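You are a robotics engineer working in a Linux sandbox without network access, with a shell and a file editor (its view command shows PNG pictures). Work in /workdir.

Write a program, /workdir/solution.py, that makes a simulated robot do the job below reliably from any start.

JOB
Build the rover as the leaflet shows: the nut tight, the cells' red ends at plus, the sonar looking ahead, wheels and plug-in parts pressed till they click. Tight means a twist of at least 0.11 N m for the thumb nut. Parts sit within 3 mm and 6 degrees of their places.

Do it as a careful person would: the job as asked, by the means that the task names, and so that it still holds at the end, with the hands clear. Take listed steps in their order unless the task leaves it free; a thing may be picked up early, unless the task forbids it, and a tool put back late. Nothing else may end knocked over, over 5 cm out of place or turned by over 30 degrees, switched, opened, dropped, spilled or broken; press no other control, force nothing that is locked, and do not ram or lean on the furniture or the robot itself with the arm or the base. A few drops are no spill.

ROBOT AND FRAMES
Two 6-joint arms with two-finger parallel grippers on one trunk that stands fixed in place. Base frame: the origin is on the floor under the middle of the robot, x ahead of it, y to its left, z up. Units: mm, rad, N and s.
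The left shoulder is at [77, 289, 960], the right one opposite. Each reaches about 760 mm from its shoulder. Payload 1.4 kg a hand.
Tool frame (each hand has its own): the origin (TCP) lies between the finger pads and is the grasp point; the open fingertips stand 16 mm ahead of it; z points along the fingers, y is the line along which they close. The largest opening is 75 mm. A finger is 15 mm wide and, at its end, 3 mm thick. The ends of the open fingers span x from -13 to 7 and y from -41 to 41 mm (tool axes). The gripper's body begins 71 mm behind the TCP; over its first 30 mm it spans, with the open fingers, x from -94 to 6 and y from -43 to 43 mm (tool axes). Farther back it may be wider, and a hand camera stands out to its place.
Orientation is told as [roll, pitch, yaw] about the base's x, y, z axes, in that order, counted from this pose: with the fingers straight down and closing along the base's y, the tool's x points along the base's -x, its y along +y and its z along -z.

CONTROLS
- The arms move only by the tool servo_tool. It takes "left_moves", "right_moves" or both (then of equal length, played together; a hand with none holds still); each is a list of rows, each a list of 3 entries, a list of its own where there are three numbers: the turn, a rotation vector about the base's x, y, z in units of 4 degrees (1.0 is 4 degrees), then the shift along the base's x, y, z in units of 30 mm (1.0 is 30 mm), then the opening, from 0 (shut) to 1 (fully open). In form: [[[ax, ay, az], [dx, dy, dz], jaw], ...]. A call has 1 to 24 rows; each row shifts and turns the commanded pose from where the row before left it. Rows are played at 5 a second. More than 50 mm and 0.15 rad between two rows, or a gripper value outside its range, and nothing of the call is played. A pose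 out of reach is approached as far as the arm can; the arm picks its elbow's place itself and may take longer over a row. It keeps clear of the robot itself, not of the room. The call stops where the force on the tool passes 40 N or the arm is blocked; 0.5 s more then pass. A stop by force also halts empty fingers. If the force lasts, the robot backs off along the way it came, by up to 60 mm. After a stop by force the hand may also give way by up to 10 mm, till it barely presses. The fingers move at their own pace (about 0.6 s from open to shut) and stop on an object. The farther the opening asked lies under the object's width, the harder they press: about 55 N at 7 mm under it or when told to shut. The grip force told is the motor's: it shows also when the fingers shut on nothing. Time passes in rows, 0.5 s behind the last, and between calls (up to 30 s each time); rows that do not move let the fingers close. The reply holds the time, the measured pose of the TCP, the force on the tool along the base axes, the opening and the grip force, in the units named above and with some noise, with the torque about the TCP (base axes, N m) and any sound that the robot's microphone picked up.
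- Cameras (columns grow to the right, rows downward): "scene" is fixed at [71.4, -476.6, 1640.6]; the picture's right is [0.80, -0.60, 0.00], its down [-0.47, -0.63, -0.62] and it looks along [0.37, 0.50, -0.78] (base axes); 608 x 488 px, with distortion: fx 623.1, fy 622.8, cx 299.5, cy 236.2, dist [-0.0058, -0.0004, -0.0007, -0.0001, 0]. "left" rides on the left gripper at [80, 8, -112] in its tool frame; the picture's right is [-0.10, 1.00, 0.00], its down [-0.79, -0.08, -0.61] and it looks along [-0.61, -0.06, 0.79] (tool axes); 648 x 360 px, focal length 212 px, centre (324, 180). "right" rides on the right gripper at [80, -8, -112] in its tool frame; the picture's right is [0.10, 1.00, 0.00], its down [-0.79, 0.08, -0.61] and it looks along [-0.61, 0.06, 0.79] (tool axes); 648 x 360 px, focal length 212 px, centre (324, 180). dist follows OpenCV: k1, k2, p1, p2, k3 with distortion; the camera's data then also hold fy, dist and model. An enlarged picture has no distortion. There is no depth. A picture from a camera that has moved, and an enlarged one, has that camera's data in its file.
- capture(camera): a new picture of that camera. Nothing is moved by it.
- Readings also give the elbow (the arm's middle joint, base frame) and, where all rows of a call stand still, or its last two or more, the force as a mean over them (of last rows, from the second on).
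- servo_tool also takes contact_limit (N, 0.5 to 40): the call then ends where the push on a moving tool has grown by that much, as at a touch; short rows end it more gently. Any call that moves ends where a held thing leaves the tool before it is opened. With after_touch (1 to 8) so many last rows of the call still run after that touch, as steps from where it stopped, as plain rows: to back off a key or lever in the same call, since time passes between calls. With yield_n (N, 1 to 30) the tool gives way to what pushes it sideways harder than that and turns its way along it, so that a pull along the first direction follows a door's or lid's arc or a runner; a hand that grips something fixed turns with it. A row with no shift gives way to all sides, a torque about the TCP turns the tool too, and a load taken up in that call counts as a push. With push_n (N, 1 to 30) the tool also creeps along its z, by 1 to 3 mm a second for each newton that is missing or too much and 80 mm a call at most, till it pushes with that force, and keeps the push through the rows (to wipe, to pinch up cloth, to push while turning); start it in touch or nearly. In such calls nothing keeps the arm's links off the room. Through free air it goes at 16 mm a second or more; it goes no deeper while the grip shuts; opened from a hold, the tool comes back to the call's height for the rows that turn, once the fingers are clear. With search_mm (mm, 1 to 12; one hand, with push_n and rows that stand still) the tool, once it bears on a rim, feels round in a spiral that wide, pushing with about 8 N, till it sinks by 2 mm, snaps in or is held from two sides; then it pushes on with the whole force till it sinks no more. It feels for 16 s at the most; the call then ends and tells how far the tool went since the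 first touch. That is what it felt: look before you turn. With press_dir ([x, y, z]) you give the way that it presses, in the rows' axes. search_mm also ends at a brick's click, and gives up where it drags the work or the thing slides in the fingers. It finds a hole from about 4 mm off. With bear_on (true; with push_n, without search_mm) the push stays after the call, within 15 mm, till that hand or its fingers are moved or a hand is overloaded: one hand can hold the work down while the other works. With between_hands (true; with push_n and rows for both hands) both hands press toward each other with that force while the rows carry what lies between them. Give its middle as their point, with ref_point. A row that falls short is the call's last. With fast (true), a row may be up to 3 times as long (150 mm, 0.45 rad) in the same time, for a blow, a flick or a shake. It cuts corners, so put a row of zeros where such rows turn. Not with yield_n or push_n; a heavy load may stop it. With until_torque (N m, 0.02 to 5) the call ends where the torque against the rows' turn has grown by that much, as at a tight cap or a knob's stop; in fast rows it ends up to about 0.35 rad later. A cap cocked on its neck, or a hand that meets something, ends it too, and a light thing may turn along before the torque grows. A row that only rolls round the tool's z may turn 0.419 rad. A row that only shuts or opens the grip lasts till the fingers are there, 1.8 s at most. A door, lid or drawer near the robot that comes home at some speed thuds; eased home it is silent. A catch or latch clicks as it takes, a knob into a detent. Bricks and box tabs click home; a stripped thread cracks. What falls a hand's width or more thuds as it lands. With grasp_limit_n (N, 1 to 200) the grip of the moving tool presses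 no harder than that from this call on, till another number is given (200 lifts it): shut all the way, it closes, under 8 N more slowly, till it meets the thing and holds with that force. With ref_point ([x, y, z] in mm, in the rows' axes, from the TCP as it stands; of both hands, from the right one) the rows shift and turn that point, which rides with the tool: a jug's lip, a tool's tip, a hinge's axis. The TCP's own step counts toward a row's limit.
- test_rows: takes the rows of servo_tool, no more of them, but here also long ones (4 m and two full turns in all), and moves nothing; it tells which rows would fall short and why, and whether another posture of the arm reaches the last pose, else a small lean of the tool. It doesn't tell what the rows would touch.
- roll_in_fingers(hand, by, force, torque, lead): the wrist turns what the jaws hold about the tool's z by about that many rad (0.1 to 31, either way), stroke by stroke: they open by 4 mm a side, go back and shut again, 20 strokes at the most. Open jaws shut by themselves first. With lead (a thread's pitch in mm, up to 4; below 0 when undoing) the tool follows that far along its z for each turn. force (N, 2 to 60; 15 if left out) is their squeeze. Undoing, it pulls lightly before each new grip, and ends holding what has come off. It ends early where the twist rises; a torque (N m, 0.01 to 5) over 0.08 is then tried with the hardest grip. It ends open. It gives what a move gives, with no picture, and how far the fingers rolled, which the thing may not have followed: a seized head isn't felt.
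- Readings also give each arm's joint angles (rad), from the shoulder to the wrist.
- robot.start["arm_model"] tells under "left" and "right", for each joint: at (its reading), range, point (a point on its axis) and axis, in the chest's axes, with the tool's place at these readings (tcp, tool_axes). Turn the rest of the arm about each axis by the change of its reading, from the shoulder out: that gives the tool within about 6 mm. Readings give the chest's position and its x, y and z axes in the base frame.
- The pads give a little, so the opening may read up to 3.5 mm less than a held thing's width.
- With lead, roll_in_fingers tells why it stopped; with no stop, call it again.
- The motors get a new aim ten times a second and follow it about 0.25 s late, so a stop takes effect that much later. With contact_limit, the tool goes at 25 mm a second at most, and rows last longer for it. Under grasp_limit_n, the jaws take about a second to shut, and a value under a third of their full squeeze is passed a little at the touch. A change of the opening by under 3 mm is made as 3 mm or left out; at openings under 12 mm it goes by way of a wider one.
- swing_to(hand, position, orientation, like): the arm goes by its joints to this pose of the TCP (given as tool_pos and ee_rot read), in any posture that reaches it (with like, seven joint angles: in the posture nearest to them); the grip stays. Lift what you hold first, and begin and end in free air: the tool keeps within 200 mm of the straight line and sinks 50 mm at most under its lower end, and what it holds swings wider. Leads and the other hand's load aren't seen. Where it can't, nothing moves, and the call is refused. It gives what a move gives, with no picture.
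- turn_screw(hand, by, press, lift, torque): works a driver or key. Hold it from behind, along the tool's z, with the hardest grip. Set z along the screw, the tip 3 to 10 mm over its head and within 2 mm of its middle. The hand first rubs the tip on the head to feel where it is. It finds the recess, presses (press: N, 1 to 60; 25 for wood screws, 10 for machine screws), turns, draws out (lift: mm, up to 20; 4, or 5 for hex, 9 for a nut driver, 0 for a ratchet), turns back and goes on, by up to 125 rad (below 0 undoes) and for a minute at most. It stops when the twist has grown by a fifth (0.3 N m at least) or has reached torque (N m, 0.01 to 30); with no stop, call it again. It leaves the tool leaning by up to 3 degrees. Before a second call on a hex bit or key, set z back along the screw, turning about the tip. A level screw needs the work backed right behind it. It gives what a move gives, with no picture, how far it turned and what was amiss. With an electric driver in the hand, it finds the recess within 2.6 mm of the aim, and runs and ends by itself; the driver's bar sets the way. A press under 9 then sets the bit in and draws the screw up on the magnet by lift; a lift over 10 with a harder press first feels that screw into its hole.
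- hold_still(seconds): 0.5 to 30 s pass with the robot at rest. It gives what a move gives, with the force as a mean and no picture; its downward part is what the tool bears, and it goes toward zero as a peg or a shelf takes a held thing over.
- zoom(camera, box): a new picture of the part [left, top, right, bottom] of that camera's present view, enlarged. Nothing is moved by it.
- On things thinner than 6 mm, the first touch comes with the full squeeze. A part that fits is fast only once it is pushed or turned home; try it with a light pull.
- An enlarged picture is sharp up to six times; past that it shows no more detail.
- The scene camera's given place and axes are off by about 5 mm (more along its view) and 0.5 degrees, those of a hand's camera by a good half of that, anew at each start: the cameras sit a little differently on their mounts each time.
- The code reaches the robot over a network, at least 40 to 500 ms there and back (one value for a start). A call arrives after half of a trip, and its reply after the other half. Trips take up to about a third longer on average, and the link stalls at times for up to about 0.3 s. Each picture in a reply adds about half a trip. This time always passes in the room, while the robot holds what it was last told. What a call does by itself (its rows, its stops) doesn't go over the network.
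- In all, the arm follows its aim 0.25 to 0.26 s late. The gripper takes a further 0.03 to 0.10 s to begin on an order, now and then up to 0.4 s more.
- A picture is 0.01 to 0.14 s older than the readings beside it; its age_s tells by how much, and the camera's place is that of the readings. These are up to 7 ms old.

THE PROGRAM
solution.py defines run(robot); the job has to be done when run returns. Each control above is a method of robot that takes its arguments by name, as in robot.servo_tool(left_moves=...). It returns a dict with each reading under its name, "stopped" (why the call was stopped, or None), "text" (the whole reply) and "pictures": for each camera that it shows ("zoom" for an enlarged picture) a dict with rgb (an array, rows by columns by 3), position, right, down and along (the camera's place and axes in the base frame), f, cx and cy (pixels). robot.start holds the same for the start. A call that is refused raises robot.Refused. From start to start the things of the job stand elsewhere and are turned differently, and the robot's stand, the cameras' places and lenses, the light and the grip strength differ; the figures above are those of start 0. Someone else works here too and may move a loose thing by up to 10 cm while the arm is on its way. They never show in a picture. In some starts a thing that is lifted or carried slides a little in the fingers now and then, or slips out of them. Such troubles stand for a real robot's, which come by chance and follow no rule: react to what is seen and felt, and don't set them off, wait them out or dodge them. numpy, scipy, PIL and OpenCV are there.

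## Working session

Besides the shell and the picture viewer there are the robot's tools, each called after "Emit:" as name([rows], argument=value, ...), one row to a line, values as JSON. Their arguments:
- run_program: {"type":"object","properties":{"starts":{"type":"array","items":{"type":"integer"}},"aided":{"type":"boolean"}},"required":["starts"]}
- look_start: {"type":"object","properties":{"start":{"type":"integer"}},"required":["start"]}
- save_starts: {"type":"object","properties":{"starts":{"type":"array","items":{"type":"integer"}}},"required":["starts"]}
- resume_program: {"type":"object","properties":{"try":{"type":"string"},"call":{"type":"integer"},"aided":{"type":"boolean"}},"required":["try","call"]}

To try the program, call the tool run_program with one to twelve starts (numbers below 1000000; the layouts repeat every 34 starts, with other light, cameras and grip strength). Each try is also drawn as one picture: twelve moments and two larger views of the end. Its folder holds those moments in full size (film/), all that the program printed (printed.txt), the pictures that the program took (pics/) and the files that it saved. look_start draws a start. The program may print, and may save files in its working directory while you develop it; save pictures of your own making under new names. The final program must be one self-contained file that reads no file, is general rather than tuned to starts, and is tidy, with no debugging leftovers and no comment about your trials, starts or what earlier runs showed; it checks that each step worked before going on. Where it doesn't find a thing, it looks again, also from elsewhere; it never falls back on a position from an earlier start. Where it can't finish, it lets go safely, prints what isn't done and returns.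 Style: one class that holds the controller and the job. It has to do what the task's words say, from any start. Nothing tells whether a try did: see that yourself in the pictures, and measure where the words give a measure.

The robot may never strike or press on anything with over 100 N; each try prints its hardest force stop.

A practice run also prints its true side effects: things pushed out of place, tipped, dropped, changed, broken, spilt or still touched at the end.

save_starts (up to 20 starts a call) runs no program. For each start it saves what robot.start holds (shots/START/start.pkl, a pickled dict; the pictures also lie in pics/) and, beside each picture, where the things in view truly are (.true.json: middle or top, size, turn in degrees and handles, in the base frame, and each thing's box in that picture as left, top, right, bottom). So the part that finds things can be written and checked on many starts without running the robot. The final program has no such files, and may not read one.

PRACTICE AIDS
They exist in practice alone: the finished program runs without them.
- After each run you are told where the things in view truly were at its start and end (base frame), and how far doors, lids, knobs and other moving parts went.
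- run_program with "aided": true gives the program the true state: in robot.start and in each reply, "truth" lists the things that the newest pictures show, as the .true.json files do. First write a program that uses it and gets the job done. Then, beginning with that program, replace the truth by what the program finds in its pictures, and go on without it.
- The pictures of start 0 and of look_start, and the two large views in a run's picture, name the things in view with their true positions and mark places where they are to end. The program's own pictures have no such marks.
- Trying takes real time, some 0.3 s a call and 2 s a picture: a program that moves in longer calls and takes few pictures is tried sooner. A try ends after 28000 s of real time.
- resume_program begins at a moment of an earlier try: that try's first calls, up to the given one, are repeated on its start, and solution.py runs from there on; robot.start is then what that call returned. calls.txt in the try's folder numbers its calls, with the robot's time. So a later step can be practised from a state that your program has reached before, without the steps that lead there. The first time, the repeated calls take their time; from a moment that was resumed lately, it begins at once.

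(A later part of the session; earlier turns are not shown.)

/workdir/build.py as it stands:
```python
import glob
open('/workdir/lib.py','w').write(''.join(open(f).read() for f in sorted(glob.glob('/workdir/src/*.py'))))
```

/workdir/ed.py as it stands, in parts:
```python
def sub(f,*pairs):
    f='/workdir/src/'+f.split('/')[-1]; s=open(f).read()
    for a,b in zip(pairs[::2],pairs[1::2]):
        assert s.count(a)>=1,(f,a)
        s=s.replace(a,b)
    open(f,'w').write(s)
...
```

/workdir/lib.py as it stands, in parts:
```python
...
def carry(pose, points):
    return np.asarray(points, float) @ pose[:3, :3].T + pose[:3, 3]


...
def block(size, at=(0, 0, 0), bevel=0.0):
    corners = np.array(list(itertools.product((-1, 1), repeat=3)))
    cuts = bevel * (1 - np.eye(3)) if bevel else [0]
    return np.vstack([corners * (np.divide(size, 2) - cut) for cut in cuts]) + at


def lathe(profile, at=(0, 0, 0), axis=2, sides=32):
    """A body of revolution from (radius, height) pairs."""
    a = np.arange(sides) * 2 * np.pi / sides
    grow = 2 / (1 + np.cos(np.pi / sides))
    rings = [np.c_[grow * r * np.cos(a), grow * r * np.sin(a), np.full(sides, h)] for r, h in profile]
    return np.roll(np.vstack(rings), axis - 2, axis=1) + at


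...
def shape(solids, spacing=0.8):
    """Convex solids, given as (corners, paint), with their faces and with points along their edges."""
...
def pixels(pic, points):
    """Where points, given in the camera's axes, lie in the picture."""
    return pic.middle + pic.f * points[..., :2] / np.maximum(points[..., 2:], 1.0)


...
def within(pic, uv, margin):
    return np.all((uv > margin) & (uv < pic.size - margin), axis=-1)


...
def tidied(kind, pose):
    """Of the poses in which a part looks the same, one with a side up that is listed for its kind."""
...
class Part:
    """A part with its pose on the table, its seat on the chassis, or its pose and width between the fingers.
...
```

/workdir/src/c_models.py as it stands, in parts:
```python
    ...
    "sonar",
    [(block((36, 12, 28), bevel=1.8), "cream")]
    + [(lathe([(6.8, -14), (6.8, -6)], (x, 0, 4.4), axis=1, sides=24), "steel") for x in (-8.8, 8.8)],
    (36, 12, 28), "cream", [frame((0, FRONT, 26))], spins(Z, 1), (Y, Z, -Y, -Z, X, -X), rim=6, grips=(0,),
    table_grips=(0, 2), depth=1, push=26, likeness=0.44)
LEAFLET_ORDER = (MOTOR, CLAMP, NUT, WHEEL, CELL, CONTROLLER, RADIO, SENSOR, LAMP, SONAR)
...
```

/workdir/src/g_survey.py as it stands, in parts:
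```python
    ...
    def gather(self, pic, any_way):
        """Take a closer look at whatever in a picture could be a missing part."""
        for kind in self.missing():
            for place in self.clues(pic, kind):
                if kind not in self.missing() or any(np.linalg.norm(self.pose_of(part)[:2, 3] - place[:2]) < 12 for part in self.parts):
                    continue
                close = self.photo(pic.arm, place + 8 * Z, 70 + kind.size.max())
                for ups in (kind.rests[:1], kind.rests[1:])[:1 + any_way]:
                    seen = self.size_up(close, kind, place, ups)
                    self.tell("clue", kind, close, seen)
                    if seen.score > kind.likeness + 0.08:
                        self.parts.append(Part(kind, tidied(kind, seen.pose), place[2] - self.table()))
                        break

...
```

```bash
cd /workdir; cat src/i_handle.py
```

```text
    # ------------------------------------------------------------ taking and putting

    def see_part(self, pic, part, mm, degrees):
        """Look for a part that lies within so many mm and degrees of where it was last seen, or failing that nearby."""
        flat, others = part.floor is not None, self.scenery(pic, part)
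        guess = laid_flat(part.kind, part.pose, self.table() + part.floor) if flat else part.pose

        def sought(mm, degrees):
            return self.match(pic, part.kind.shape, guess, others, (mm, mm, 0.8 if flat else 2),
                              (0.5, 0.5, degrees) if flat else degrees, seek=2.5 * mm,
                              turns=10 * np.arange(-(degrees // 8), degrees // 8 + 1))

        seen = sought(mm, degrees)
        if seen.score < 0.7 and (moved := sought(12, 24)).score > max(seen.score + 0.12, part.kind.likeness):
            seen = moved
        self.tell("part", part, pic, seen, guess)
        if seen.score > 0.75 * part.kind.likeness:
            part.pose = seen.pose
        return seen.score > 0.75 * part.kind.likeness

    def see_load(self, pic, doubt=0.12):
        """Find how the part sits between the fingers: as it was taken, unless a slide fits better by more than doubt.

        The picture tells little of a shift along the line of sight, so a slide is taken to be mostly downward.
        """
        part, across = pic.arm.load, pic.tool[:3, 1]
        pose = pic.tool @ part.taken

        def sought(way, mm, degrees):
            side = unit(np.cross(across, way))
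            return self.match(pic, part.kind.shape, pose, self.scenery(pic, part), mm, (1, degrees, 1),
                              np.c_[side, across, np.cross(side, across)], seek=2 * max(mm))

        seen = sought(pose[:3, 3] - pic.pose[:3, 3], (0.8, 0.4, 0.25), 2)
        if seen.mark + doubt < 0.92 and (slid := sought(Z, (1.3, 0.4, 4), 10)).mark > max(seen.mark + doubt, part.kind.likeness):
            seen, part.taken = slid, inverse(pic.tool) @ slid.pose
            self.tell("slid", round(slid.score, 2), np.round(gap(pose, slid.pose) * (1, 1, 1, 57, 57, 57), 1))
        self.tell("load", part, pic, seen)
        part.held = inverse(pic.tool) @ seen.pose if seen.score > 0.8 * part.kind.likeness else part.taken

    def eye_load(self, arm, **options):
        self.check_load(arm)
        self.see_load(self.photo(arm, carry(self.tool(arm), arm.load.held[:3, 3]), 50 + arm.load.kind.size.max()), **options)
        arm.load.taken = arm.load.held

    def take(self, part, move):
        arm, hold, kind = move.arm, move.hold, part.kind
        part.pose, arm.opening = frame(part.pose[:3, 3], move.start[:3, :3]), min(FULL_OPENING, hold.width + 12)

        def above(mm):
            return shifted(part.pose @ hold.pose, mm * Z)

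        self.travel(arm, solve(arm, above(30))[0], 3)
        if not self.see_part(self.photo(arm, part.pose[:3, 3], 90), part, 4, 8):
            self.lose(part, "is not where it was")
        self.settle(arm, above(kind.depth + 4 + (kind.shape.corners @ upward(part.pose)).max()), 2.5, 6)
        self.settle(arm, above(0))
        if self.see_part(self.photo(arm, part.pose[:3, 3], 70), part, 1.5, 2):
            self.settle(arm, above(0))
        held = inverse(self.tool(arm)) @ part.pose
        across = held[:3, :3] @ hold.pose[:3, 1]
        part.taken = part.held = nudged(held, np.r_[-held[1, 3] * Y, np.cross(across, Y)])
        self.grip(arm, 0, grasp_limit_n=200)
        self.tell("grip", part, hold.width, self.width(arm), gap(inverse(hold.pose), part.held))
        if not -4.5 < self.width(arm) - hold.width < 1.5:
            self.let_go(arm, hold.width + 12)
            self.lose(part, "was missed by the fingers")
        arm.load, part.width = part, self.width(arm)
        self.lift(arm, 40, 2)
        self.eye_load(arm)

    def let_go(self, arm, opening):
        self.grip(arm, opening)
        arm.load = None
        self.lift(arm, 45)

    def lose(self, part, how):
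        self.parts.remove(part)
        self.lost_at = self.pose_of(part)[:3, 3]
        raise Setback(f"the {part.kind.name} {how}")

    def check_load(self, arm):
        if self.width(arm) < arm.load.width - 4:
            part, arm.load = arm.load, None
            part.pose = self.tool(arm) @ part.held
            self.lose(part, "slipped out of the fingers")

    def put_down(self, part, move):
        arm = move.arm
        self.travel(arm, solve(arm, shifted(move.goal @ inverse(part.held), 25 * Z))[0], 3)
        self.eye_load(arm)
        goal = move.goal @ inverse(part.held)
        self.settle(arm, shifted(goal, 4 * Z), 3, 3)
        self.glide(arm, shifted(goal, -3 * Z), 2)
        self.push(arm, move.goal[:3, 3], [-Z, -2 * Z])
        self.relax(arm)
        part.pose, part.floor = move.goal, 0.0
        self.let_go(arm, part.width + 11)
        if not self.see_part(self.photo(arm, part.pose[:3, 3], 80), part, 3, 8):
            self.lose(part, "is not where it was put")

    def set_aside(self, arm):
        """Put a load down on the table much as it is held."""
        part = arm.load
        obstacles, pose = self.obstacles(part), self.tool(arm) @ part.held
        poses, costs = resting_poses(part.kind, upward(pose), self.free_spots(part, obstacles))
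        poses = poses.reshape(-1, 4, 4)
        costs = costs.ravel() + self.costs(arm, poses @ inverse(part.held), part.width + 8, obstacles)
        if np.isinf(costs.min()):
            raise Setback(f"there is no room to put the {part.kind.name} down")
        self.put_down(part, SimpleNamespace(arm=arm, goal=poses[costs.argmin()]))

    def sight_load(self, arm, seat):
        """By how much the load misses a pose in the chassis's frame."""
        self.check_load(arm)
        self.see_load(self.sight_chassis(arm, carry(self.chassis, seat[:3, 3]), span=110))
        miss = gap(seat, inverse(self.chassis) @ self.tool(arm) @ arm.load.held)
        self.tell("miss", arm.load, miss)
        return miss

    def line_up(self, arm, pose, ways, mm, along, **options):
        """Hold the load at a pose in the chassis's frame, by sight."""
        def measure():
            return np.kron(np.eye(2), self.chassis[:3, :3]) @ self.sight_load(arm, pose)

        return self.trim(arm, measure, arm.load.held[:3, 3], ways, mm, along, **options)

    def approach(self, arm, pose, ways, mm, along):
        self.glide(arm, shifted(self.chassis @ pose @ inverse(arm.load.held), 3 * Z), 6, 1)
        return self.line_up(arm, pose, ways, mm, along)

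    def lower_in(self, arm, mouth):
        """Line the load up over the mouth of its seat, let it down by the shoulder alone, and wiggle it in."""
        point = carry(self.chassis, mouth[:3, 3])
        down = self.arc(arm, SHOULDER, point, -Z)
        if self.approach(arm, shifted(mouth, -4 * down @ self.chassis[:3, :3]), [down], 0.6, 2.2):
            self.sweep(arm, SHOULDER, 9, -Z)
            circle = [2 * turn(Z, degrees)[0] - 3 * Z for degrees in range(0, 600, 60)]
            self.push(arm, point, [-1.5 * Z, -3 * Z, *circle, -4 * Z])

    def slide_on(self, arm, mouth):
        """Stand a wheel on the table, raise it from there to its shaft by the wrist, and sweep it on to that."""
        point, inward, axes = carry(self.chassis, mouth[:3, 3]), way_in(WHEEL, mouth), self.chassis[:3, :3]
        down, across = self.arc(arm, SHOULDER, point, -Z), self.arc(arm, HEADING, point, axes @ inward)
        start = shifted(mouth, 0.7 * inward + 0.2 * Z - 10 * across @ axes)
        self.approach(arm, shifted(start, -4 * down @ axes), [down, across], 1.2, 2.5)
        self.sweep(arm, SHOULDER, self.sight_load(arm, mouth)[2] + 4, -Z)
        # A new grip takes the wheel's pressure off the table.
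        self.grip(arm, arm.load.width + 5)
        self.grip(arm, 0)
        self.eye_load(arm, doubt=-0.1)
        self.line_up(arm, start, [across], 0.3, 7, tries=6, wrist_only=True)
        miss = self.sight_load(arm, mouth)[:3]
        for _ in range(3):
            self.sweep(arm, HEADING, 5 - min(0, miss @ inward) / (across @ axes @ inward), across)
            miss = self.sight_load(arm, mouth)[:3]
            if miss @ inward > 1.2:
                return self.glide(arm, shifted(self.tool(arm), 11 * axes @ inward), 2)
            if miss @ inward > -1 and np.linalg.norm(np.cross(miss, inward)) > 1.5:
                return

    def enter(self, arm, seat):
        """Bring the load into the mouth of its seat. Where it lands beside that, draw back and aim anew.

        Later aims differ mostly along the line of sight, in which the part's place in the fingers is least sure.
        """
        kind, drift, inward = arm.load.kind, np.zeros(3), way_in(arm.load.kind, seat)
        mouth = shifted(seat, -kind.travel * inward)
        self.sight_load(arm, mouth)
        sight = unit((mouth[:3, 3] - (inverse(self.chassis) @ self.tool(arm) @ self.mount(arm))[:3, 3]) * (inward == 0))
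        for mm in (0, 0, 0.9, -0.9, 1.6, -1.6, 0.5, -0.5):
            (self.slide_on if kind is WHEEL else self.lower_in)(arm, shifted(mouth, mm * sight + drift))
            miss = self.sight_load(arm, mouth)[:3]
            self.tell("force", self.force(arm), self.chassis[:2, 3])
            if self.clicked() or (miss @ inward > kind.bite and np.linalg.norm(np.cross(miss, inward)) < 2.5):
                return
            drift = (0.5 * drift - 0.3 * np.clip(miss - mm * sight, -2, 2) + self.random.normal(0, 0.25, 3)) * (inward == 0) * (1, 1, 0)
            self.relax(arm)
            self.glide(arm, shifted(self.tool(arm), -8 * self.chassis[:3, :3] @ inward), 4, 0)
        raise Setback(f"the {kind.name} does not go in")

    def push(self, arm, point, forces):
        """Add forces to the push at a point, one for each row."""
        self.send([(arm, self.command(arm) + self.pushing(arm, self.joints(arm), point, np.array(forces)))], 1)

    def strength(self, arm, angles, point, way):
        """The hardest push at a point before a joint's command runs too far ahead of it, or out of its range."""
        leads = np.outer(np.arange(1, 44), self.pushing(arm, angles, point, way))
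        borne = (np.abs(leads) < LEADS).all(axis=1) & (self.feasible(arm, links(arm, angles + leads)[0])[1] > 0.02)
        return np.logical_and.accumulate(borne).sum()

    def bear(self, pushes, start, end):
        """Take the force of each push from start to end."""
        ramp = np.linspace(start, end, int(abs(end - start) / 3) + 2)[1:]
        self.send([(push.arm, push.base + np.outer(ramp, push.per_newton)) for push in pushes], 2)
        self.tell("bear", end, [round(np.linalg.norm(self.force(push.arm))) for push in pushes])

    def bear_till_snap(self, pushes, usual):
        """Push harder step by step till there is a snap, or to twice the usual force if the arms can; gives the force."""
        force, most = 4, min(2 * usual, *(push.most for push in pushes))
        for harder in (*range(usual // 2, most, 3), most):
            if not self.clicked():
                self.bear(pushes, force, harder)
                force = harder
        return force

    def loaded(self, arm, point, way):
        angles = self.joints(arm)
        return SimpleNamespace(arm=arm, base=self.motors(arm), per_newton=self.pushing(arm, angles, point, way),
                               most=self.strength(arm, angles, point, way))

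    def press(self, arm, point, kind):
        """Push a part down at a point, till it clicks if it is one that does."""
        self.push(arm, point, [-2 * Z, -4 * Z])
        if kind.push:
            self.bear_till_snap([self.loaded(arm, point, -Z)], kind.push)

    def relax(self, *arms):
        """Take the push off the hands, leaving them where they are."""
        self.send([(arm, np.linspace(self.command(arm), self.motors(arm), 7)[1:]) for arm in arms], 1)

    def seat(self, part, move):
        """Put the load in its seat, and press it home unless it is one that takes both hands."""
        arm, kind = move.arm, part.kind
        seat = inverse(move.chassis) @ move.goal
        inward = way_in(kind, seat)
        above = shifted(seat, 14 * Z - (kind.travel + 5) * inward + (kind is WHEEL) * (16 * Z - 4 * inward))
        self.travel(arm, solve(arm, self.chassis @ above @ inverse(part.held))[0], 3)
        self.enter(arm, seat)
        home, part.seat = self.chassis @ seat, min(kind.seats, key=lambda listed: apart(listed, seat)[0])
        if kind not in (NUT, WHEEL):
            self.glide(arm, shifted(home @ inverse(part.held), -2 * Z), 3, 1)
            self.press(arm, home[:3, 3], kind)
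        self.relax(arm)
        self.let_go(arm, part.width + 8)
        self.loosen_chassis(1, 0.5)
        part.fast = part.has_clicked = self.clicked() and kind.push > 0
        if not part.fast:
            self.inspect(part, self.sight_chassis(arm, home[:3, 3]))
            part.fast = kind in (MOTOR, CLAMP) and part.proud < 1.5

    def see_seated(self, pic, part):
        """Look for a part in its seat, and note how far it stands proud of that."""
        kind, inward = part.kind, way_in(part.kind, part.seat)
        proud = 0 if part.fast else 4 if kind in (NUT, WHEEL) else 2
        seen = self.match(pic, kind.shape, self.chassis @ shifted(part.seat, -proud * inward), self.scenery(pic, part),
                          0.7 + (proud + 1) * np.abs(inward), 2.5, self.chassis[:3, :3], seek=3 + proud)
        miss = gap(part.seat, inverse(self.chassis) @ seen.pose)
        self.tell("inspect", part, pic, seen, miss)
        part.proud, seen.shown = -miss[:3] @ inward, seen.score > 0.8 * kind.likeness
        seen.seated = seen.shown and np.linalg.norm(np.cross(miss[:3], inward)) < 3.5 and -2.5 < part.proud < kind.travel - 1.5
        return seen

    def inspect(self, part, pic=None):
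        """Make sure that a part is in its seat, looking from up to three sides."""
        for pic in (pic, None, None):
            seen = self.see_seated(pic or self.view_seat(part), part)
            if seen.seated:
                return
        if not seen.shown:
            self.lose(part, "is not in its seat")
        self.unseat(part, seen.pose, "is beside its seat")

    def view_seat(self, part, slant=0.7):
        """A picture of a part's seat from above, slanting to some side."""
        place, best = self.pose_of(part)[:3, 3], Z + slant * unit(self.random.normal(size=3) * (1, 1, 0))
        return self.sight_chassis(self.look_from(place, 170, 350, lambda ways: ways @ best), place, 5, 2)

    def unseat(self, part, pose, how):
        part.pose, part.floor, part.seat, part.fast, part.has_clicked = pose, None, None, False, False
        raise Setback(f"the {part.kind.name} {how}")

    def tell(self, *args):
        pass
```

```bash
cd /workdir; cat src/j_steps.py src/k_job.py
```

```text
    # ------------------------------------------------------------ work for two hands

    def bracing(self, arm, points, way, obstacles):
        """Tool poses for shut fingers to push a way at one of the points, with their costs."""
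        turns = np.array(list(itertools.product(range(0, 360, 20), (0, 15, 30, 45, 55, 65), range(0, 360, 30))))
        axes = Rotation.from_euler("ZYZ", turns, degrees=True).as_matrix() @ DOWN
        tools = np.array([frame(point, a) for point in points for a in axes]) @ frame(-TIP)
        backed = tools.copy()
        backed[:, :3, 3] -= 12 * way
        costs = self.costs(arm, backed, 0, obstacles) + 3 * (1 - tools[:, :3, 2] @ way)
        best = np.argsort(costs)[:min(400, np.isfinite(costs).sum())]
        return tools[best], costs[best]

    def plan_strokes(self, nut):
        """The arm that turns the nut, its poses on the chassis through a stroke, and the other arm's pose."""
        obstacles, best = self.obstacles(nut), (np.inf, None)
        ring = np.array([nut.seat @ frame((0, 0, -2), turn(Z, -a) @ DOWN) @ frame(-TIP) for a in range(0, 720, 10)])
        for arm in self.arms:
            other, costs = self.partner(arm), self.costs(arm, self.chassis @ ring, 36, obstacles)
            braces, brace_costs = self.bracing(other, carry(self.chassis, [(-20, MIDDLE, DECK), (0, FRONT, DECK + 6)]), -Z, obstacles)
            angles = solve(arm, self.chassis @ ring)[0]
            rooms = np.array([clearance(other, solve(other, braces)[0], arm, at[None]) for at in angles[:36]] * 2)
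            for first, count in itertools.product(range(36), (7, 10, 13, 16)):
                stroke = np.s_[first:first + count]
                room = rooms[stroke].min(axis=0)
                total = costs[stroke].max() + brace_costs + np.where(room > 25, np.maximum(0, 70 - room) / 15, np.inf) + 24 / count
                if len(total) and total.min() < best[0]:
                    best = total.min(), (arm, ring[stroke], braces[total.argmin()])
                    self.facts = arm.side, count, round(total.min(), 1), round(room[total.argmin()])
        if best[1] is None:
            raise Setback("there is no room to turn the nut")
        return best[1]

    def hold_down(self, arm, goal):
        """Press the chassis on the table with shut fingers."""
        arm.opening, point = 0.0, carry(goal, TIP)
        self.travel(arm, solve(arm, shifted(goal, 35 * Z))[0], 2)
        self.settle(arm, shifted(goal, 10 * Z), 3, 5)
        self.glide(arm, shifted(goal, -8 * Z), 4, 1)
        self.push(arm, point, np.linspace(0, -min(15, 0.67 * self.strength(arm, self.joints(arm), point, -Z)) * Z, 7))

    def twist(self, arm):
        """The torque with which a hand turns clockwise, the friction of its wrist included."""
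        return self.reading[arm.side + "_moment"][2]

    def nut_is_down(self, arm, nut):
        """Whether the nut may have reached its seat."""
        seen = self.see_seated(self.sight_chassis(arm, self.pose_of(nut)[:3, 3], 5, 2, 110), nut)
        return not seen.seated or nut.proud < 0.3

    def stroke(self, arm, poses, firm):
        """Take the nut at the first of the poses and turn it through the others; gives the highest twist.

        A light grip slips before the thread can come to harm. A firm one goes in small steps, and ends once the nut is tight.
        """
        if np.greater(apart(self.tool(arm), self.chassis @ poses[0]), (9, 15)).any():
            self.lift(arm, 25)
            self.route(arm, solve(arm, shifted(self.chassis @ poses[0], 25 * Z))[0], 2)
        self.settle(arm, self.chassis @ poses[0], 1.5, 1.5)
        self.grip(arm, 0, grasp_limit_n=200 if firm else 10)
        shift = gap(self.chassis @ poses[0], self.tool(arm))[:3] * (1, 1, 0) - 2 * Z
        path, twist = solve(arm, np.array([shifted(self.chassis @ pose, shift) for pose in poses]))[0], 0
        for done in range(1, len(path)) if firm else [len(path) - 1]:
            self.follow(arm, path[done if firm else 1:done + 1], 1)
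            twist = max(twist, self.twist(arm))
            if twist > TIGHT:
                break
        self.tell("twist", firm, done, round(twist, 2), self.width(arm), self.heard)
        self.grip(arm, 38)
        self.swing(arm, self.motors(arm))
        self.follow(arm, solve(arm, np.array([shifted(self.chassis @ pose, 2 * Z) for pose in poses[:done][::-1]]))[0], 2)
        return twist

    def tighten(self, nut):
        """Run the nut down and tighten it with one hand, while the other keeps the chassis from turning along."""
        arm, poses, brace = self.plan_strokes(nut)
        other, twist, stiff = self.partner(arm), 0, 0
        self.hold_down(other, brace)
        arm.opening = 38.0
        self.route(arm, solve(arm, shifted(self.chassis @ poses[0], 25 * Z))[0], 2)
        for _ in range(360 // len(poses)):
            firm = self.nut_is_down(arm, nut) or twist > 0.1
            twist = self.stroke(arm, poses, firm)
            stiff += firm and twist > 0.17
            if tight := stiff > 2 or (firm and twist > TIGHT):
                break
        self.lift(arm, 45)
        self.relax(other)
        self.lift(other, 45)
        self.inspect(nut, self.sight_chassis(arm, self.pose_of(nut)[:3, 3], 5, 2, 110))
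        nut.fast = tight and nut.proud < 1
        if not nut.fast:
            raise Setback("the nut is not tight")

    def together(self, paths):
        """Follow a path of true joint angles with each arm at the same time."""
        commands = [np.array(self.commands(arm, path)) for arm, path in zip(self.arms, paths)]
        rows = np.arange(max(map(len, commands)))
        self.send([(arm, angles[np.minimum(rows, len(angles) - 1)]) for arm, angles in zip(self.arms, commands)], 2)

    def plan_squeeze(self, wheels):
        """For each arm, the wheel on its side and the tool's pose in that wheel's frame from which it pushes hardest."""
        obstacles, grips = self.obstacles(*wheels), []
        poses = np.array([frame(-5 * lean[:, 2], lean @ turn(Y, tilt) @ turn(Z, spin) @ DOWN) @ frame(-TIP)
                          for lean in (turn(X, a) for a in range(-30, 31, 10)) for tilt in range(30, 60, 5) for spin in (0, 180)])
        for arm, wheel in zip(self.arms, sorted(wheels, key=lambda wheel: -self.pose_of(wheel)[1, 3])):
            pose = self.pose_of(wheel) @ frame(wheel.proud * X)
            costs = np.maximum(*(self.costs(arm, pose @ frame(mm * X) @ poses, 54, obstacles) for mm in (0, 22)))
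            if np.isinf(costs.min()):
                raise Setback("there is no room to press the wheels")
            for k in np.flatnonzero(np.isfinite(costs)):
                costs[k] -= min(40, self.strength(arm, solve(arm, pose @ poses[k])[0], pose[:3, 3], -pose[:3, 0])) / 4
            grips.append((arm, wheel, poses[costs.argmin()]))
        return grips

    def see_wheels(self, wheels):
        self.loosen_chassis(3, 2)
        for wheel in wheels:
            wheel.fast = False
            self.inspect(wheel, self.view_seat(wheel, 0))

    def squeeze_wheels(self, wheels):
        """Take a wheel in each hand and press both home at once, each hand holding against the other."""
        self.see_wheels(wheels)
        grips = self.plan_squeeze(wheels)

        def beside(wheel, hold, mm, up=0):
            return shifted(self.pose_of(wheel) @ frame((wheel.proud + mm) * X) @ hold, up * Z)

        def part_hands(mm, up):
            self.together([self.straight(arm, shifted(self.tool(arm), mm * self.pose_of(wheel)[:3, 0] + up * Z), 6)
                           for arm, wheel, _ in grips])

        for arm, wheel, hold in grips:
            arm.opening = 58.0
            self.route(arm, solve(arm, beside(wheel, hold, 26, 40))[0], 3)
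            self.settle(arm, beside(wheel, hold, 22), 2, 2)
            self.see_chassis(self.photo(arm, self.pose_of(wheel)[:3, 3], 170), 4, 1)
            self.glide(arm, beside(wheel, hold, 0, 1), 5)
            self.settle(arm, beside(wheel, hold, 0), 1.5, 2)
        for arm in self.arms:
            arm.opening = 0.0
        self.send([(arm, []) for arm in self.arms], 6, grasp_limit_n=200)
        self.tell("gripped", [self.width(arm) for arm in self.arms])
        if all(abs(self.width(arm) - 42) < 2.5 for arm in self.arms):
            pushes = [self.loaded(arm, self.pose_of(wheel)[:3, 3], -self.pose_of(wheel)[:3, 0]) for arm, wheel, _ in grips]
            force = self.bear_till_snap(pushes, WHEEL.push)
            self.bear(pushes, force, min(force + 5, *(push.most for push in pushes)))
            for wheel in wheels:
                wheel.has_clicked |= self.clicked()
            for _ in range(2):
                self.relax(*self.arms)
            # A light pull draws out a wheel that has not clicked.
            part_hands(2, 0)
        for arm in self.arms:
            arm.opening = 58.0
        self.send([(arm, []) for arm in self.arms], 4)
        part_hands(25, 10)
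        for arm in self.arms:
            self.lift(arm, 50)
        self.see_wheels(wheels)
        for wheel in wheels:
            wheel.fast = wheel.has_clicked and sum(wheel.proud for wheel in wheels) < 1.2
        if not all(wheel.fast for wheel in wheels):
            raise Setback("a wheel is not pressed home")

    def press_home(self, part):
        """Press a part that stands proud of its seat with the fingertips."""
        self.inspect(part)
        top = self.pose_of(part)[:3, 3] + part.kind.size[2] / 2 * Z
        options = [(arm, *self.bracing(arm, [top], -Z, self.obstacles())) for arm in self.arms]
        options = [(costs[0] + np.linalg.norm(top - arm.root) / 100, arm, tools[0]) for arm, tools, costs in options if len(tools)]
        if not options:
            raise Setback(f"there is no room to press the {part.kind.name}")
        _, arm, tool = min(options, key=lambda option: option[0])
        tool, arm.opening = inverse(self.chassis) @ tool, 5.0
        self.travel(arm, solve(arm, shifted(self.chassis @ tool, 30 * Z))[0], 3)
        self.sight_chassis(arm, top)
        self.settle(arm, shifted(self.chassis @ tool, (4 + max(0, part.proud)) * Z), 1, 2)
        self.sweep(arm, SHOULDER, 9, -Z)
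        self.press(arm, top, part.kind)
        self.relax(arm)
        self.lift(arm, 45)
        if not self.clicked():
            self.inspect(part, self.sight_chassis(arm, top))
            if part.proud > 1.5 or (part.kind.push and not part.has_clicked):
                self.unseat(part, shifted(self.pose_of(part), 2 * Z), "does not go home")
        part.fast = part.has_clicked = True

    # ------------------------------------------------------------ the job

    def tell_ends(self, part):
        """Find the top of a line sensor by its label, and that of the sonar by how high its eyes sit."""
        axes, twin = part.pose[:3, :3], frame(axes=turn(Y, 180))
        arm = self.look_from(part.pose[:3, 3], 140, 400, lambda ways: np.minimum(np.abs(ways @ axes[:, 2]), 0.8)
                             - (part.kind is SONAR) * 0.6 * ways @ axes[:, 1])
        pic = self.photo(arm, part.pose[:3, 3], 70)
        if not self.see_part(pic, part, 4, 8):
            part.pose = part.pose @ twin
            if not self.see_part(pic, part, 4, 8):
                self.lose(part, "is not where it was")
        local = inverse(pic.pose) @ part.pose
        if part.kind is SENSOR:
            end, steps = np.sign(inverse(local)[2, 3]), np.linspace(-4, 4, 9)
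            face = carry(local, [[(x, y, 13 * end) for x in steps] for y in steps])
            dark, bright = np.percentile(colours_at(pic.rgb, pixels(pic, face)).mean(axis=-1), (15, 90))
            marks, part.ends_told = (end * (bright - 1.5 * dark - 10), 0), True
        else:
            marks = [fit(pic, SONAR.shape, pose, self.scenery(pic, part), None, spread(0.5, 1), (1.0, 0.7)).metal
                     for pose in (local, local @ twin)]
            part.ends_told = abs(axes[2, 2]) > 0.7
        self.tell("ends", part, pic, marks)
        if marks[1] > marks[0]:
            part.pose = part.pose @ twin

    def mount_part(self, part):
        """Bring a part to a free seat of its kind, by way of as many new grips as it needs."""
        taken = [other.seat[:3, 3] for other in self.parts if other.seat is not None]
        seats = [seat for seat in part.kind.seats if not any(np.allclose(seat[:3, 3], place, atol=1) for place in taken)]
        if part.kind is WHEEL:
            seats = [seat @ frame(axes=turn(X, degrees)) for seat in seats for degrees in (0, -15, 15)]
        for _ in range(7):
            if part.kind in (SENSOR, SONAR) and not part.ends_told:
                self.tell_ends(part)
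            move = self.plan(part, seats)
            self.tell("plan", part, move)
            self.take(part, move)
            if move.seating:
                return self.seat(part, move)
            self.put_down(part, move)
        raise Setback(f"the {part.kind.name} cannot be brought to its seat")

    def search(self):
        """Look for the missing parts from many places, beginning where the last one was lost."""
        middle = self.chassis[:3, 3]
        near = middle if self.lost_at is None else np.r_[self.lost_at[:2], self.table()]
        places = [np.array([x, y, self.table()]) for x in (340, 480, 620) for y in range(-450, 451, 180)]
        for place in [near, middle] * 2 + sorted(places, key=lambda place: np.linalg.norm(place - near)):
            slant = Z + 0.5 * unit(self.random.normal(size=3))
            arm = self.look_from(place, 240, 520, lambda ways: ways @ slant)
            self.scan(arm, self.lost_at is not None)
            if self.missing() and self.lost_at is not None and np.linalg.norm(place - middle) < 130:
                self.gather_strays(arm)
            if not self.missing():
                break
        self.chart()
        if self.missing():
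            self.lost_at = near
            raise Setback(f"a {self.missing()[0].name} is nowhere to be seen")

    def recover(self):
        """After a setback: get the hands free and clear, and see where the chassis is."""
        self.relax(*self.arms)
        for arm in self.arms:
            if arm.load and (arm.load.seat is not None or self.width(arm) < arm.load.width - 4):
                if arm.load.seat is None:
                    self.check_load(arm)
                self.let_go(arm, arm.load.width + 8)
            elif self.tool(arm)[2, 3] < self.table() + 70:
                if not arm.load and self.width(arm) > arm.opening + 5:
                    self.grip(arm, self.width(arm) + 9)
                self.lift(arm, 45)
        for arm in self.arms:
            if arm.load:
                self.set_aside(arm)
        try:
            self.sight_chassis(self.look_down(self.chassis[:3, 3]), self.chassis[:3, 3], 8, 3, 220)
        except Setback:
            self.find_chassis()
            self.stationed = False

    def get_ready(self):
        """Find the chassis, learn how each arm errs, and survey the table."""
        for arm in self.arms:
            self.swing(arm, self.motors(arm))
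        self.find_chassis()
        for arm in self.arms:
            self.overlook(arm, 420, self.chassis[1, 3] + np.sign(arm.root[1]) * 200)
            if not (self.learn_mount(arm) and self.calibrate(arm)):
                raise Setback(f"the {arm.side} camera does not show the chassis well")
        self.survey()
        self.ready = True

    def next_step(self):
        """What is to be done next in the leaflet's order, as words and a call; None once the rover is built."""
        if not self.ready:
            return "find the parts", self.get_ready
        if self.missing():
            return f"find the {self.missing()[0].name}", self.search
        if not self.stationed:
            return "bring the chassis within reach", self.station
        for kind in LEAFLET_ORDER:
            parts = [part for part in self.parts if part.kind is kind]
            proud = [part for part in parts if part.seat is not None and not part.fast]
            loose = [part for part in parts if part.seat is None]
            if proud and kind not in (NUT, WHEEL):
                return f"press the {kind.name} home", functools.partial(self.press_home, proud[0])
            if loose:
                return f"mount the {kind.name}", functools.partial(self.mount_part, min(loose, key=lambda part: part.pose[0, 3]))
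            if proud and kind is NUT:
                return "tighten the thumb nut", functools.partial(self.tighten, proud[0])
            if proud:
                return "press the wheels home", functools.partial(self.squeeze_wheels, parts)
        return None

    def build(self):
        setbacks, shaken = collections.Counter(), False
        while step := self.next_step():
            words, call = step
            self.heard, held_fast = "", [part for part in self.parts if part.fast and part.kind.push]
            if setbacks[words] > 5 or setbacks.total() > 30:
                break
            try:
                if shaken:
                    shaken = False
                    if self.ready:
                        self.recover()
                    continue
                self.tell("step", words)
                call()
            except Setback as setback:
                print(f"Setback ({words}): {setback}.")
                setbacks[words], shaken = setbacks[words] + 1, True
            finally:
                for part in held_fast if "pop" in self.heard else ():
                    part.fast = False
        self.retire()
        print(f"Not done: {step[0]}, and what follows that in the leaflet." if step else "The rover is built.")

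    def retire(self):
        """Let go of what is held, and draw both arms back."""
        for arm in self.arms:
            for action in (self.set_aside,) * bool(arm.load) + (lambda arm: self.route(arm, arm.home, 2),):
                with contextlib.suppress(Setback):
                    action(arm)
```

```bash
cd /workdir; cat ed.py devbot.py solution.py lg.sh; cat t14.py
```

```text
def sub(f,*pairs):
    f='/workdir/src/'+f.split('/')[-1]; s=open(f).read()
    for a,b in zip(pairs[::2],pairs[1::2]):
        assert s.count(a)>=1,(f,a)
        s=s.replace(a,b)
    open(f,'w').write(s)
def func(f,name,new):
    """replace a function or method by new text"""
    import re
    f='/workdir/src/'+f.split('/')[-1]; s=open(f).read()
    m=re.search(r'^( *)(@.*\n *)?def %s\('%name,s,re.M); ind=len(m.group(1))
    e=re.compile(r'^ {0,%d}[^ \n]'%ind,re.M).search(s,s.index('\n',m.end())+1)
    end=e.start() if e else len(s); tail=s[m.start():end]; tail=tail[len(tail.rstrip('\n')):]
    open(f,'w').write(s[:m.start()]+(new.strip('\n')+tail if new.strip() else '')+s[end:])
from lib import *
import pickle,time
np.set_printoptions(precision=2,suppress=True,linewidth=200)
def slim(pic):
    d=dict(vars(pic)); d['rgb']=pic.rgb.astype(np.uint8); d['arm']=pic.arm.side; d.pop('slopes',0); d['fingers']=None; return d
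import re,traceback,cv2
from t8 import NAMES,truth_pose
def short(text):
    return ' '.join(l for l in text.split('\n') if not re.match(r'\s*(clock|left_|right_|chest|left joints|right joints|:)',l))[:200]
class Dev(RoverBuilder):
    verbose=True; save=True; n=0; quiet=('load',)
    def tell(self,what,*a):
        import io
        out=io.StringIO()
        with contextlib.redirect_stdout(out): self.tell2(what,*a)
        with open('log.txt','a') as f: f.write(out.getvalue())
    def halted(self,arms):
        self.tell('halted',self.reading['stopped'],[self.force(a) for a in arms]); super().halted(arms)
    def recover(self):
        self.tell('recover'); super().recover()
    def note(self,reply):
        super().note(reply)
        if reply.get('heard'): self.tell('heard',reply['heard'])
    def chart(self):
        super().chart(); show_map(self)
    def tell2(self,what,*a):
        c='%6.1f %s'%(self.reading['clock'],what); F=lambda g:np.r_[g[:3],np.degrees(g[3:])].round(1)
        if what in('part','load'):
            part,pic,seen=a[:3]; ref=a[3] if what=='part' else pic.tool@part.taken
            g=gap(ref,seen.pose)
            if what=='load': g=np.kron(np.eye(2),pic.tool[:3,:3].T)@g
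            print(c,part.kind.name,'%.2f'%seen.score,seen.count,F(g),'sw %.2f'%seen.swell)
            if self.save and (what=='part' or seen.score<0.55):
                import dev; self.n+=1; cv2.imwrite('v%04d_%s.jpg'%(self.reading['clock'],what),dev.draw(pic,[(part.kind.shape,seen.local)]+self.scenery(pic,part),1))
        elif what=='clue':
            kind,pic,seen=a; import dev; self.n+=1; cv2.imwrite('v%04d_%s_%.2f.jpg'%(self.reading['clock'],kind.name.replace(' ','_'),seen.score),dev.draw(pic,[(kind.shape,seen.local)],1))
            print(c,kind.name,'%.2f'%seen.score,seen.pose[:3,3].round(),seen.pose[2,:3])
        elif what=='step': checkpoint(self,'%.0f %s'%(self.reading['clock'],a[0]))
        elif what=='plan': m=a[1]; print(c,a[0].kind.name,m.arm.side,'SEAT' if m.seating else m.goal[:2,3].round(),np.round(m.hold.tilts),m.hold.width)
        elif what=='ends':
            print(c,np.round(a[2],1)); self.n+=1; cv2.imwrite('v%03d_ends.png'%self.n,a[1].rgb[...,::-1].astype(np.uint8)); pickle.dump((a[0].pose,slim(a[1])),open('v%03d_ends.pkl'%self.n,'wb'))
        elif what=='inspect':
            part,pic,seen,miss=a; r=fit(pic,part.kind.shape,seen.local,self.scenery(pic,part),None,spread(8,2),(.7,.5,.4))
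            print(c,part.kind.name,'%.2f'%seen.score,seen.count,F(miss),'loose',F(gap(part.seat,inverse(self.chassis)@pic.pose@r.pose))[:3],'sw %.2f d %.0f'%(r.swell,np.linalg.norm(r.pose[:3,3])))
            import dev; self.n+=1; cv2.imwrite('v%04d_%s.jpg'%(self.reading['clock'],what),dev.draw(pic,[(part.kind.shape,seen.local)]+self.scenery(pic,part),1))
        elif what=='trim': print(c,int(a[0]),(1e3*a[1]).round().astype(int),(1e3*a[2]).round().astype(int))
        elif what=='grip': print(c,a[1],a[2],F(a[3]))
        elif what=='miss': print(c,F(a[1]))
        elif what=='press': print(c,a[0],a[2],short(a[3]))
        else: print(c,*a)
def all_truth(s):
    import json,glob
    T={}
    for f in glob.glob('/workdir/shots/%d/pics/*.true.json'%(s%34)):
        d=json.load(open(f)); d=d if isinstance(d,list) else d.get('things',d)
        for t in d: T[t['name'],tuple(np.round(t['centre']))]=t
    return list(T.values())
def from_truth(b,truth):
    ch=[t for t in truth if t['name']=='rover chassis'][0]
    b.learnt[60:]=*ch['centre'][:2],740,np.radians(ch['yaw']); b.chassis=b.resting_chassis()
    b.parts=[Part(NAMES[t['name']],truth_pose(t),6.*(NAMES[t['name']] in (WHEEL,CELL))) for t in truth if t['name'] in NAMES]
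    for p in b.parts: p.pose=tidied(p.kind,p.pose)
    b.ground[:]=0; b.bare[:]=False
    xs=np.array([p.pose[:2,3] for p in b.parts]); lo,hi=cells_of(xs.min(0)-15),cells_of(xs.max(0)+15); b.bare[lo[0]:hi[0],lo[1]:hi[1]]=True
    g=np.full(MAP_SHAPE,-999,np.float32)
    for t in truth:
        T=frame((*t['centre'][:2],0),turn(Z,t.get('yaw',0)))
        if t['name']=='wheel rest': stamp(g,shape([(block((150,130,12)),'wood')]),T)
    lf=[t for t in truth if t['name']=='leaflet']
    T=frame((*lf[0]['centre'][:2],0),turn(Z,lf[0]['yaw'])) if lf else frame((ch['centre'][0]+230,ch['centre'][1],0),turn(Z,-90))
    for k in range(12): stamp(g,shape([(block((390,10,2*min(275,30*k+30)),(0,-45+9*k,0)),'wood')]),T)
    b.ground=np.maximum(b.ground,g)
def guarded(f):
    def run(robot):
        try: f(robot)
        except Exception: print(''.join(traceback.format_exc().split('\n  File')[-3:])[-900:])
    return run
import glob,os
class Counting:
    def __init__(s,robot,n=0): s.r=robot; s.n=n; s.start=robot.start; s.Refused=robot.Refused
    def __getattr__(s,k):
        f=getattr(s.r,k)
        def g(**kw): s.n+=1; return f(**kw)
        return g
FIXED={k.name:k for k in LEAFLET_ORDER}; FIXED['chassis']=CHASSIS
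def checkpoint(b,label=''):
    class P(pickle.Pickler):
        def persistent_id(s,o): return next((n for n,k in FIXED.items() if k is o),None)
    d={k:v for k,v in vars(b).items() if k not in('robot','reading')}
    with open('ck_%d_%.1f.pkl'%(b.robot.n,b.reading['clock']),'wb') as f: P(f).dump(d)
    print('CK',b.robot.n,label)
def builder(robot,cls,runs=None):
    """a fresh builder, or one restored from the checkpoint that matches a resumed moment"""
    if robot.start['clock']<1: return cls(Counting(robot)),True
    class U(pickle.Unpickler):
        def persistent_load(s,n): return FIXED[n]
    fs=sorted(glob.glob('/workdir/runs/%s/ck_*.pkl'%(runs or '*_'+os.getcwd().split('_')[-1])))
    f=min(fs[::-1],key=lambda f:abs(float(f.split('_')[-1][:-4])-robot.start['clock']))
    b=cls.__new__(cls); vars(b).update(U(open(f,'rb')).load()); b.robot=Counting(robot,int(f.split('_')[-2])); patch(b); b.reading=dict(robot.start); print('from',f,robot.start['clock']); return b,False
def start_no(): return int(re.search(r'start(\d+)',os.getcwd()).group(1))
def aided_setup(b):
    from_truth(b,all_truth(start_no()))
    for arm in b.arms: b.swing(arm,b.motors(arm))
    for arm in b.arms:
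        b.travel(arm,solve(arm,frame((300,np.sign(arm.root[1])*170,1030),turn(Y,-10)@DOWN))[0],3)
        assert b.learn_mount(arm) and b.calibrate(arm)
    checkpoint(b,'calibrated')
def fit_part(b,p):
    for _ in range(4):
        seats=[s for s in p.kind.seats if not any(q.seat is not None and q.kind is p.kind and apart(q.seat,s)[0]<5 for q in b.parts)]
        m=b.plan(p,seats); print('PLAN',p.kind.name,m and (m.arm.side,m.seating,np.round(m.hold.tilts),m.hold.width))
        b.take(p,m)
        if m.seating: r=b.seat(p,m); checkpoint(b,p.kind.name); return r
        b.put_down(p,m)

def show_map(b,name='map.png'):
    h=b.heights()-b.table(); im=cv2.applyColorMap((np.sqrt(np.clip(h,0,300)/300)*255).astype(np.uint8),cv2.COLORMAP_JET); im[b.bare&(h<1)]=(120,170,120); cv2.imwrite(name,im[::-1,::-1])
def setup(b):
    for arm in b.arms: b.swing(arm,b.motors(arm))
    b.find_chassis()
    for arm in b.arms:
        b.overlook(arm,420,b.chassis[1,3]+np.sign(arm.root[1])*200)
        assert b.learn_mount(arm) and b.calibrate(arm)
    b.survey(); show_map(b); T=all_truth(start_no())
    err=[min(np.linalg.norm(truth_pose(t)[:2,3]-p.pose[:2,3]) for t in T if NAMES.get(t['name']) is p.kind) for p in b.parts]
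    print('missing',[k.name for k in b.missing()],'worst %.0f'%max(err),'|',', '.join(b.cl))
    checkpoint(b,'surveyed')
def load_ck(f,cls=None):
    class U(pickle.Unpickler):
        def persistent_load(s,n): return FIXED[n]
    cls=cls or Dev; b=cls.__new__(cls); vars(b).update(U(open(glob.glob(f)[0],'rb')).load()); return b

def patch(b):
    for p in b.parts:
        if p.seat is not None: p.seat=min(p.kind.seats,key=lambda s:apart(s,p.seat)[0])
import sys; sys.path.insert(0,'/workdir')
from devbot import *
@guarded
def run(robot):
    b,fresh=builder(robot,Dev); b.heard=''
    b.build()
#!/bin/bash
# lg.sh RUN from to : condensed log
awk -v a=${2:-0} -v b=${3:-99999} '($1=="CK" && $3>=a && $3<=b) || ($1!="CK" && $1>=a && $1<=b)' /workdir/runs/$1*/log.txt | grep -v " load \| trim \| floor " | awk '/ miss /{m=$0;n++;next} {if(m!=""){print m" (x"n")";m="";n=0} print}' | sed 's/  */ /g; s/\[ /[/g' | cut -c1-130
from devbot import *
import pickle,time,sys
class R:
    start=pickle.load(open('shots/0/start.pkl','rb'))
for s in map(int,sys.argv[1:]):
    t0=time.time(); b=Dev(R); from_truth(b,all_truth(s)); b.bare[cells_of(np.array([250,0]))[0]:cells_of(np.array([720,0]))[0],150:650]=True; b.bare&=b.ground<1
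    path,W=b.plan_station(); b.keep_clear(path); out=['%d %s %d'%(s,path[-1][:2,3],np.degrees(np.arctan2(path[-1][1,0],path[-1][0,0])))]
    try:
        for p in W: p.pose=b.plan(p,[]).goal; out.append('-'+p.kind.name[-4:])
        arm,hold,pp=b.plan_drag(path); out.append('drag %s %d/%d'%(arm.side[0],len(pp),len(path)))
    except Setback as e: out.append(str(e).upper())
    b.chassis=path[-1]; b.keep_clear([b.chassis])
    for k in LEAFLET_ORDER:
        for p in sorted([p for p in b.parts if p.kind is k],key=lambda p:p.pose[0,3]):
            seats=[x for x in k.seats if not any(q.seat is not None and q.kind is k and apart(q.seat,x)[0]<5 for q in b.parts)]; o=k.name[-3:]+':'; t=time.time()
            if k is WHEEL: seats=[x@frame(axes=turn(X,d)) for x in seats for d in (0,-15,15)]
            try:
                for _ in range(6):
                    m=b.plan(p,seats); o+=m.arm.side[0]
                    if m.seating:
                        p.seat=min(k.seats,key=lambda l:apart(l,inverse(b.chassis)@m.goal)[0]); o+='%d'%m.hold.tilts[1] if m.hold.tilts[1]>12 else ''
                        if k.push:
                            st=b.strength(m.arm,solve(m.arm,m.goal@m.hold.pose)[0],m.goal[:3,3],-Z); o+='<%d>'%st if st<35 else ''
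                        break
                    p.pose=m.goal; p.floor=0.
            except Setback: o+='FAIL'; p.seat=min(k.seats,key=lambda l:apart(l,seats[0])[0])
            if len(o)>5: out.append(o+('(%.0fs)'%(time.time()-t) if time.time()-t>8 else ''))
        if k is NUT:
            try: b.plan_strokes(p); out.append('[%d %d]'%(b.facts[1],b.facts[3]))
            except Setback: out.append('NOSTROKE')
        if k is WHEEL:
            try: out.append(str([int(b.strength(a,solve(a,b.pose_of(w)@h)[0],b.pose_of(w)[:3,3],-b.pose_of(w)[:3,0])) for a,w,h in b.plan_squeeze([p for p in b.parts if p.kind is k])]))
            except Setback: out.append('NOSQUEEZE')
    print(*out,'%.0fs'%(time.time()-t0),flush=True)
```

```bash
cd /workdir; cat > /tmp/e.py <<'E'
from ed import *
sub('c_models.py','''    [(block((36, 12, 28), bevel=1.8), "cream")]
    + [(lathe([(6.8, -14), (6.8, -6)], (x, 0, 4.4), axis=1, sides=24), "steel") for x in (-8.8, 8.8)],''',
'''    [(block((36, 12, 28), bevel=1.7), "cream")]
    + [(lathe(profile, (x, 0, 4.8), axis=1, sides=24), paint) for x in (-9, 9)
       for profile, paint in (([(6.7, -14.5), (7.4, -13.8), (7.4, -6)], "steel"), ([(5.8, -14.55), (5.8, -7)], "black"))],''',
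'push=26, likeness=0.44)','push=26, likeness=0.43)')
sub('g_survey.py','''                    if seen.score > kind.likeness + 0.08:
                        self.parts.append(Part(kind, tidied(kind, seen.pose), place[2]''','''                    whole = within(close, pixels(close, carry(seen.local, kind.shape.corners)), 3).all()
                    if whole and seen.score > kind.likeness + 0.08:
                        self.parts.append(Part(kind, tidied(kind, seen.pose), place[2]''')
E
PYTHONPATH=. python3 /tmp/e.py && python3 build.py && python3 chk.py; OMP_NUM_THREADS=1 timeout 200 python3 t14.py 1 2; ls runs | tail -5; df -h /workdir | tail -1
```

```text
unused blobs count
unused tell args
never used RoverBuilder
never used __init__
never used build
1 [380. 100.] -89 -lamp -nsor drag l 12/12 tor:r18 [16 64] eel:l<31> [36, 36] ler:r<29> sor:rl sor:ll amp:ll<30> nar:rl 4s
2 [380. 100.] -89 drag l 17/17 tor:r18 [16 64] eel:l<31> [36, 36] ler:rl dio:r<32> sor:ll sor:rr<34> amp:rrl<30> nar:rl 5s
056_start0
057_start0
058_start0
059_start0
060_start0
/dev/vda        252G  3.5G   78G   5% /
```

Emit:
run_program(starts=[1])

```text
start 1: the program ran to its end; ended at 1807 s after 951 calls; force stops 0; side effects: none; picture: runs/061_start1/film.png
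truly, at the start (base frame, mm): rover chassis middle [449.0, 46.0, 766.0], turned -91.0 degrees; gear motor middle [341.0, 212.0, 750.0], turned -61.0 degrees; gear motor middle [392.0, -56.0, 750.0], turned -79.0 degrees; motor clamp middle [414.0, 174.0, 746.0], turned -146.0 degrees; rover wheel middle [492.0, 364.0, 768.0], turned -157.0 degrees; round cell middle [468.0, 311.0, 755.0], turned -67.0 degrees; line sensor middle [282.0, -159.0, 747.0], turned -102.0 degrees; rover wheel middle [523.0, 291.0, 768.0], turned -157.0 degrees; round cell middle [432.0, 296.0, 755.0], turned -67.0 degrees; line sensor middle [499.0, 169.0, 747.0], turned 34.0 degrees; thumb nut middle [544.0, 171.0, 747.0], turned -36.0 degrees; rover controller middle [457.0, -244.0, 748.0], turned -98.0 degrees; radio module middle [287.0, -93.0, 748.0], turned -170.0 degrees; sonar module middle [449.0, -66.0, 750.0], turned 36.0 degrees; tail lamp middle [336.0, -213.0, 748.0], turned 176.0 degrees; wheel rest middle [474.0, 314.0, 747.0], turned -67.0 degrees
truly, at the end (base frame, mm): rover chassis middle [378.0, 112.0, 766.0], turned -90.0 degrees; gear motor middle [447.0, 147.0, 762.0], turned -23.0 degrees; gear motor middle [447.0, 76.0, 762.0], turned -91.0 degrees; motor clamp middle [447.0, 112.0, 774.0], turned 90.0 degrees; rover wheel middle [447.0, 52.0, 762.0], turned -180.0 degrees; round cell middle [397.0, 112.0, 761.0], turned -90.0 degrees; line sensor middle [271.0, 75.0, 765.0], turned 179.0 degrees; rover wheel middle [447.0, 171.0, 762.0], turned -180.0 degrees; round cell middle [355.0, 112.0, 761.0], turned -90.0 degrees; line sensor middle [272.0, 153.0, 765.0], turned 0.0 degrees; thumb nut middle [447.0, 112.0, 788.0], turned 5.0 degrees; rover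 controller middle [312.0, 132.0, 760.0], turned -90.0 degrees; radio module middle [312.0, 81.0, 760.0], turned -91.0 degrees; sonar module middle [449.0, -66.0, 750.0], turned 36.0 degrees; tail lamp middle [336.0, -213.0, 748.0], turned 176.0 degrees; small propeller middle [305.0, 645.0, 746.0], turned -86.0 degrees
Setback (mount the line sensor): the line sensor is not in its seat.
Setback (mount the line sensor): there is no way to take the line sensor.
Setback (mount the line sensor): there is no way to take the line sensor.
Setback (mount the line sensor): there is no way to take the line sensor.
Setback (mount the line sensor): there is no way to take the line sensor.
Setback (mount the line sensor): there is no way to take the line sensor.
Not done: mount the line sensor, and what follows that in the leaflet.
```

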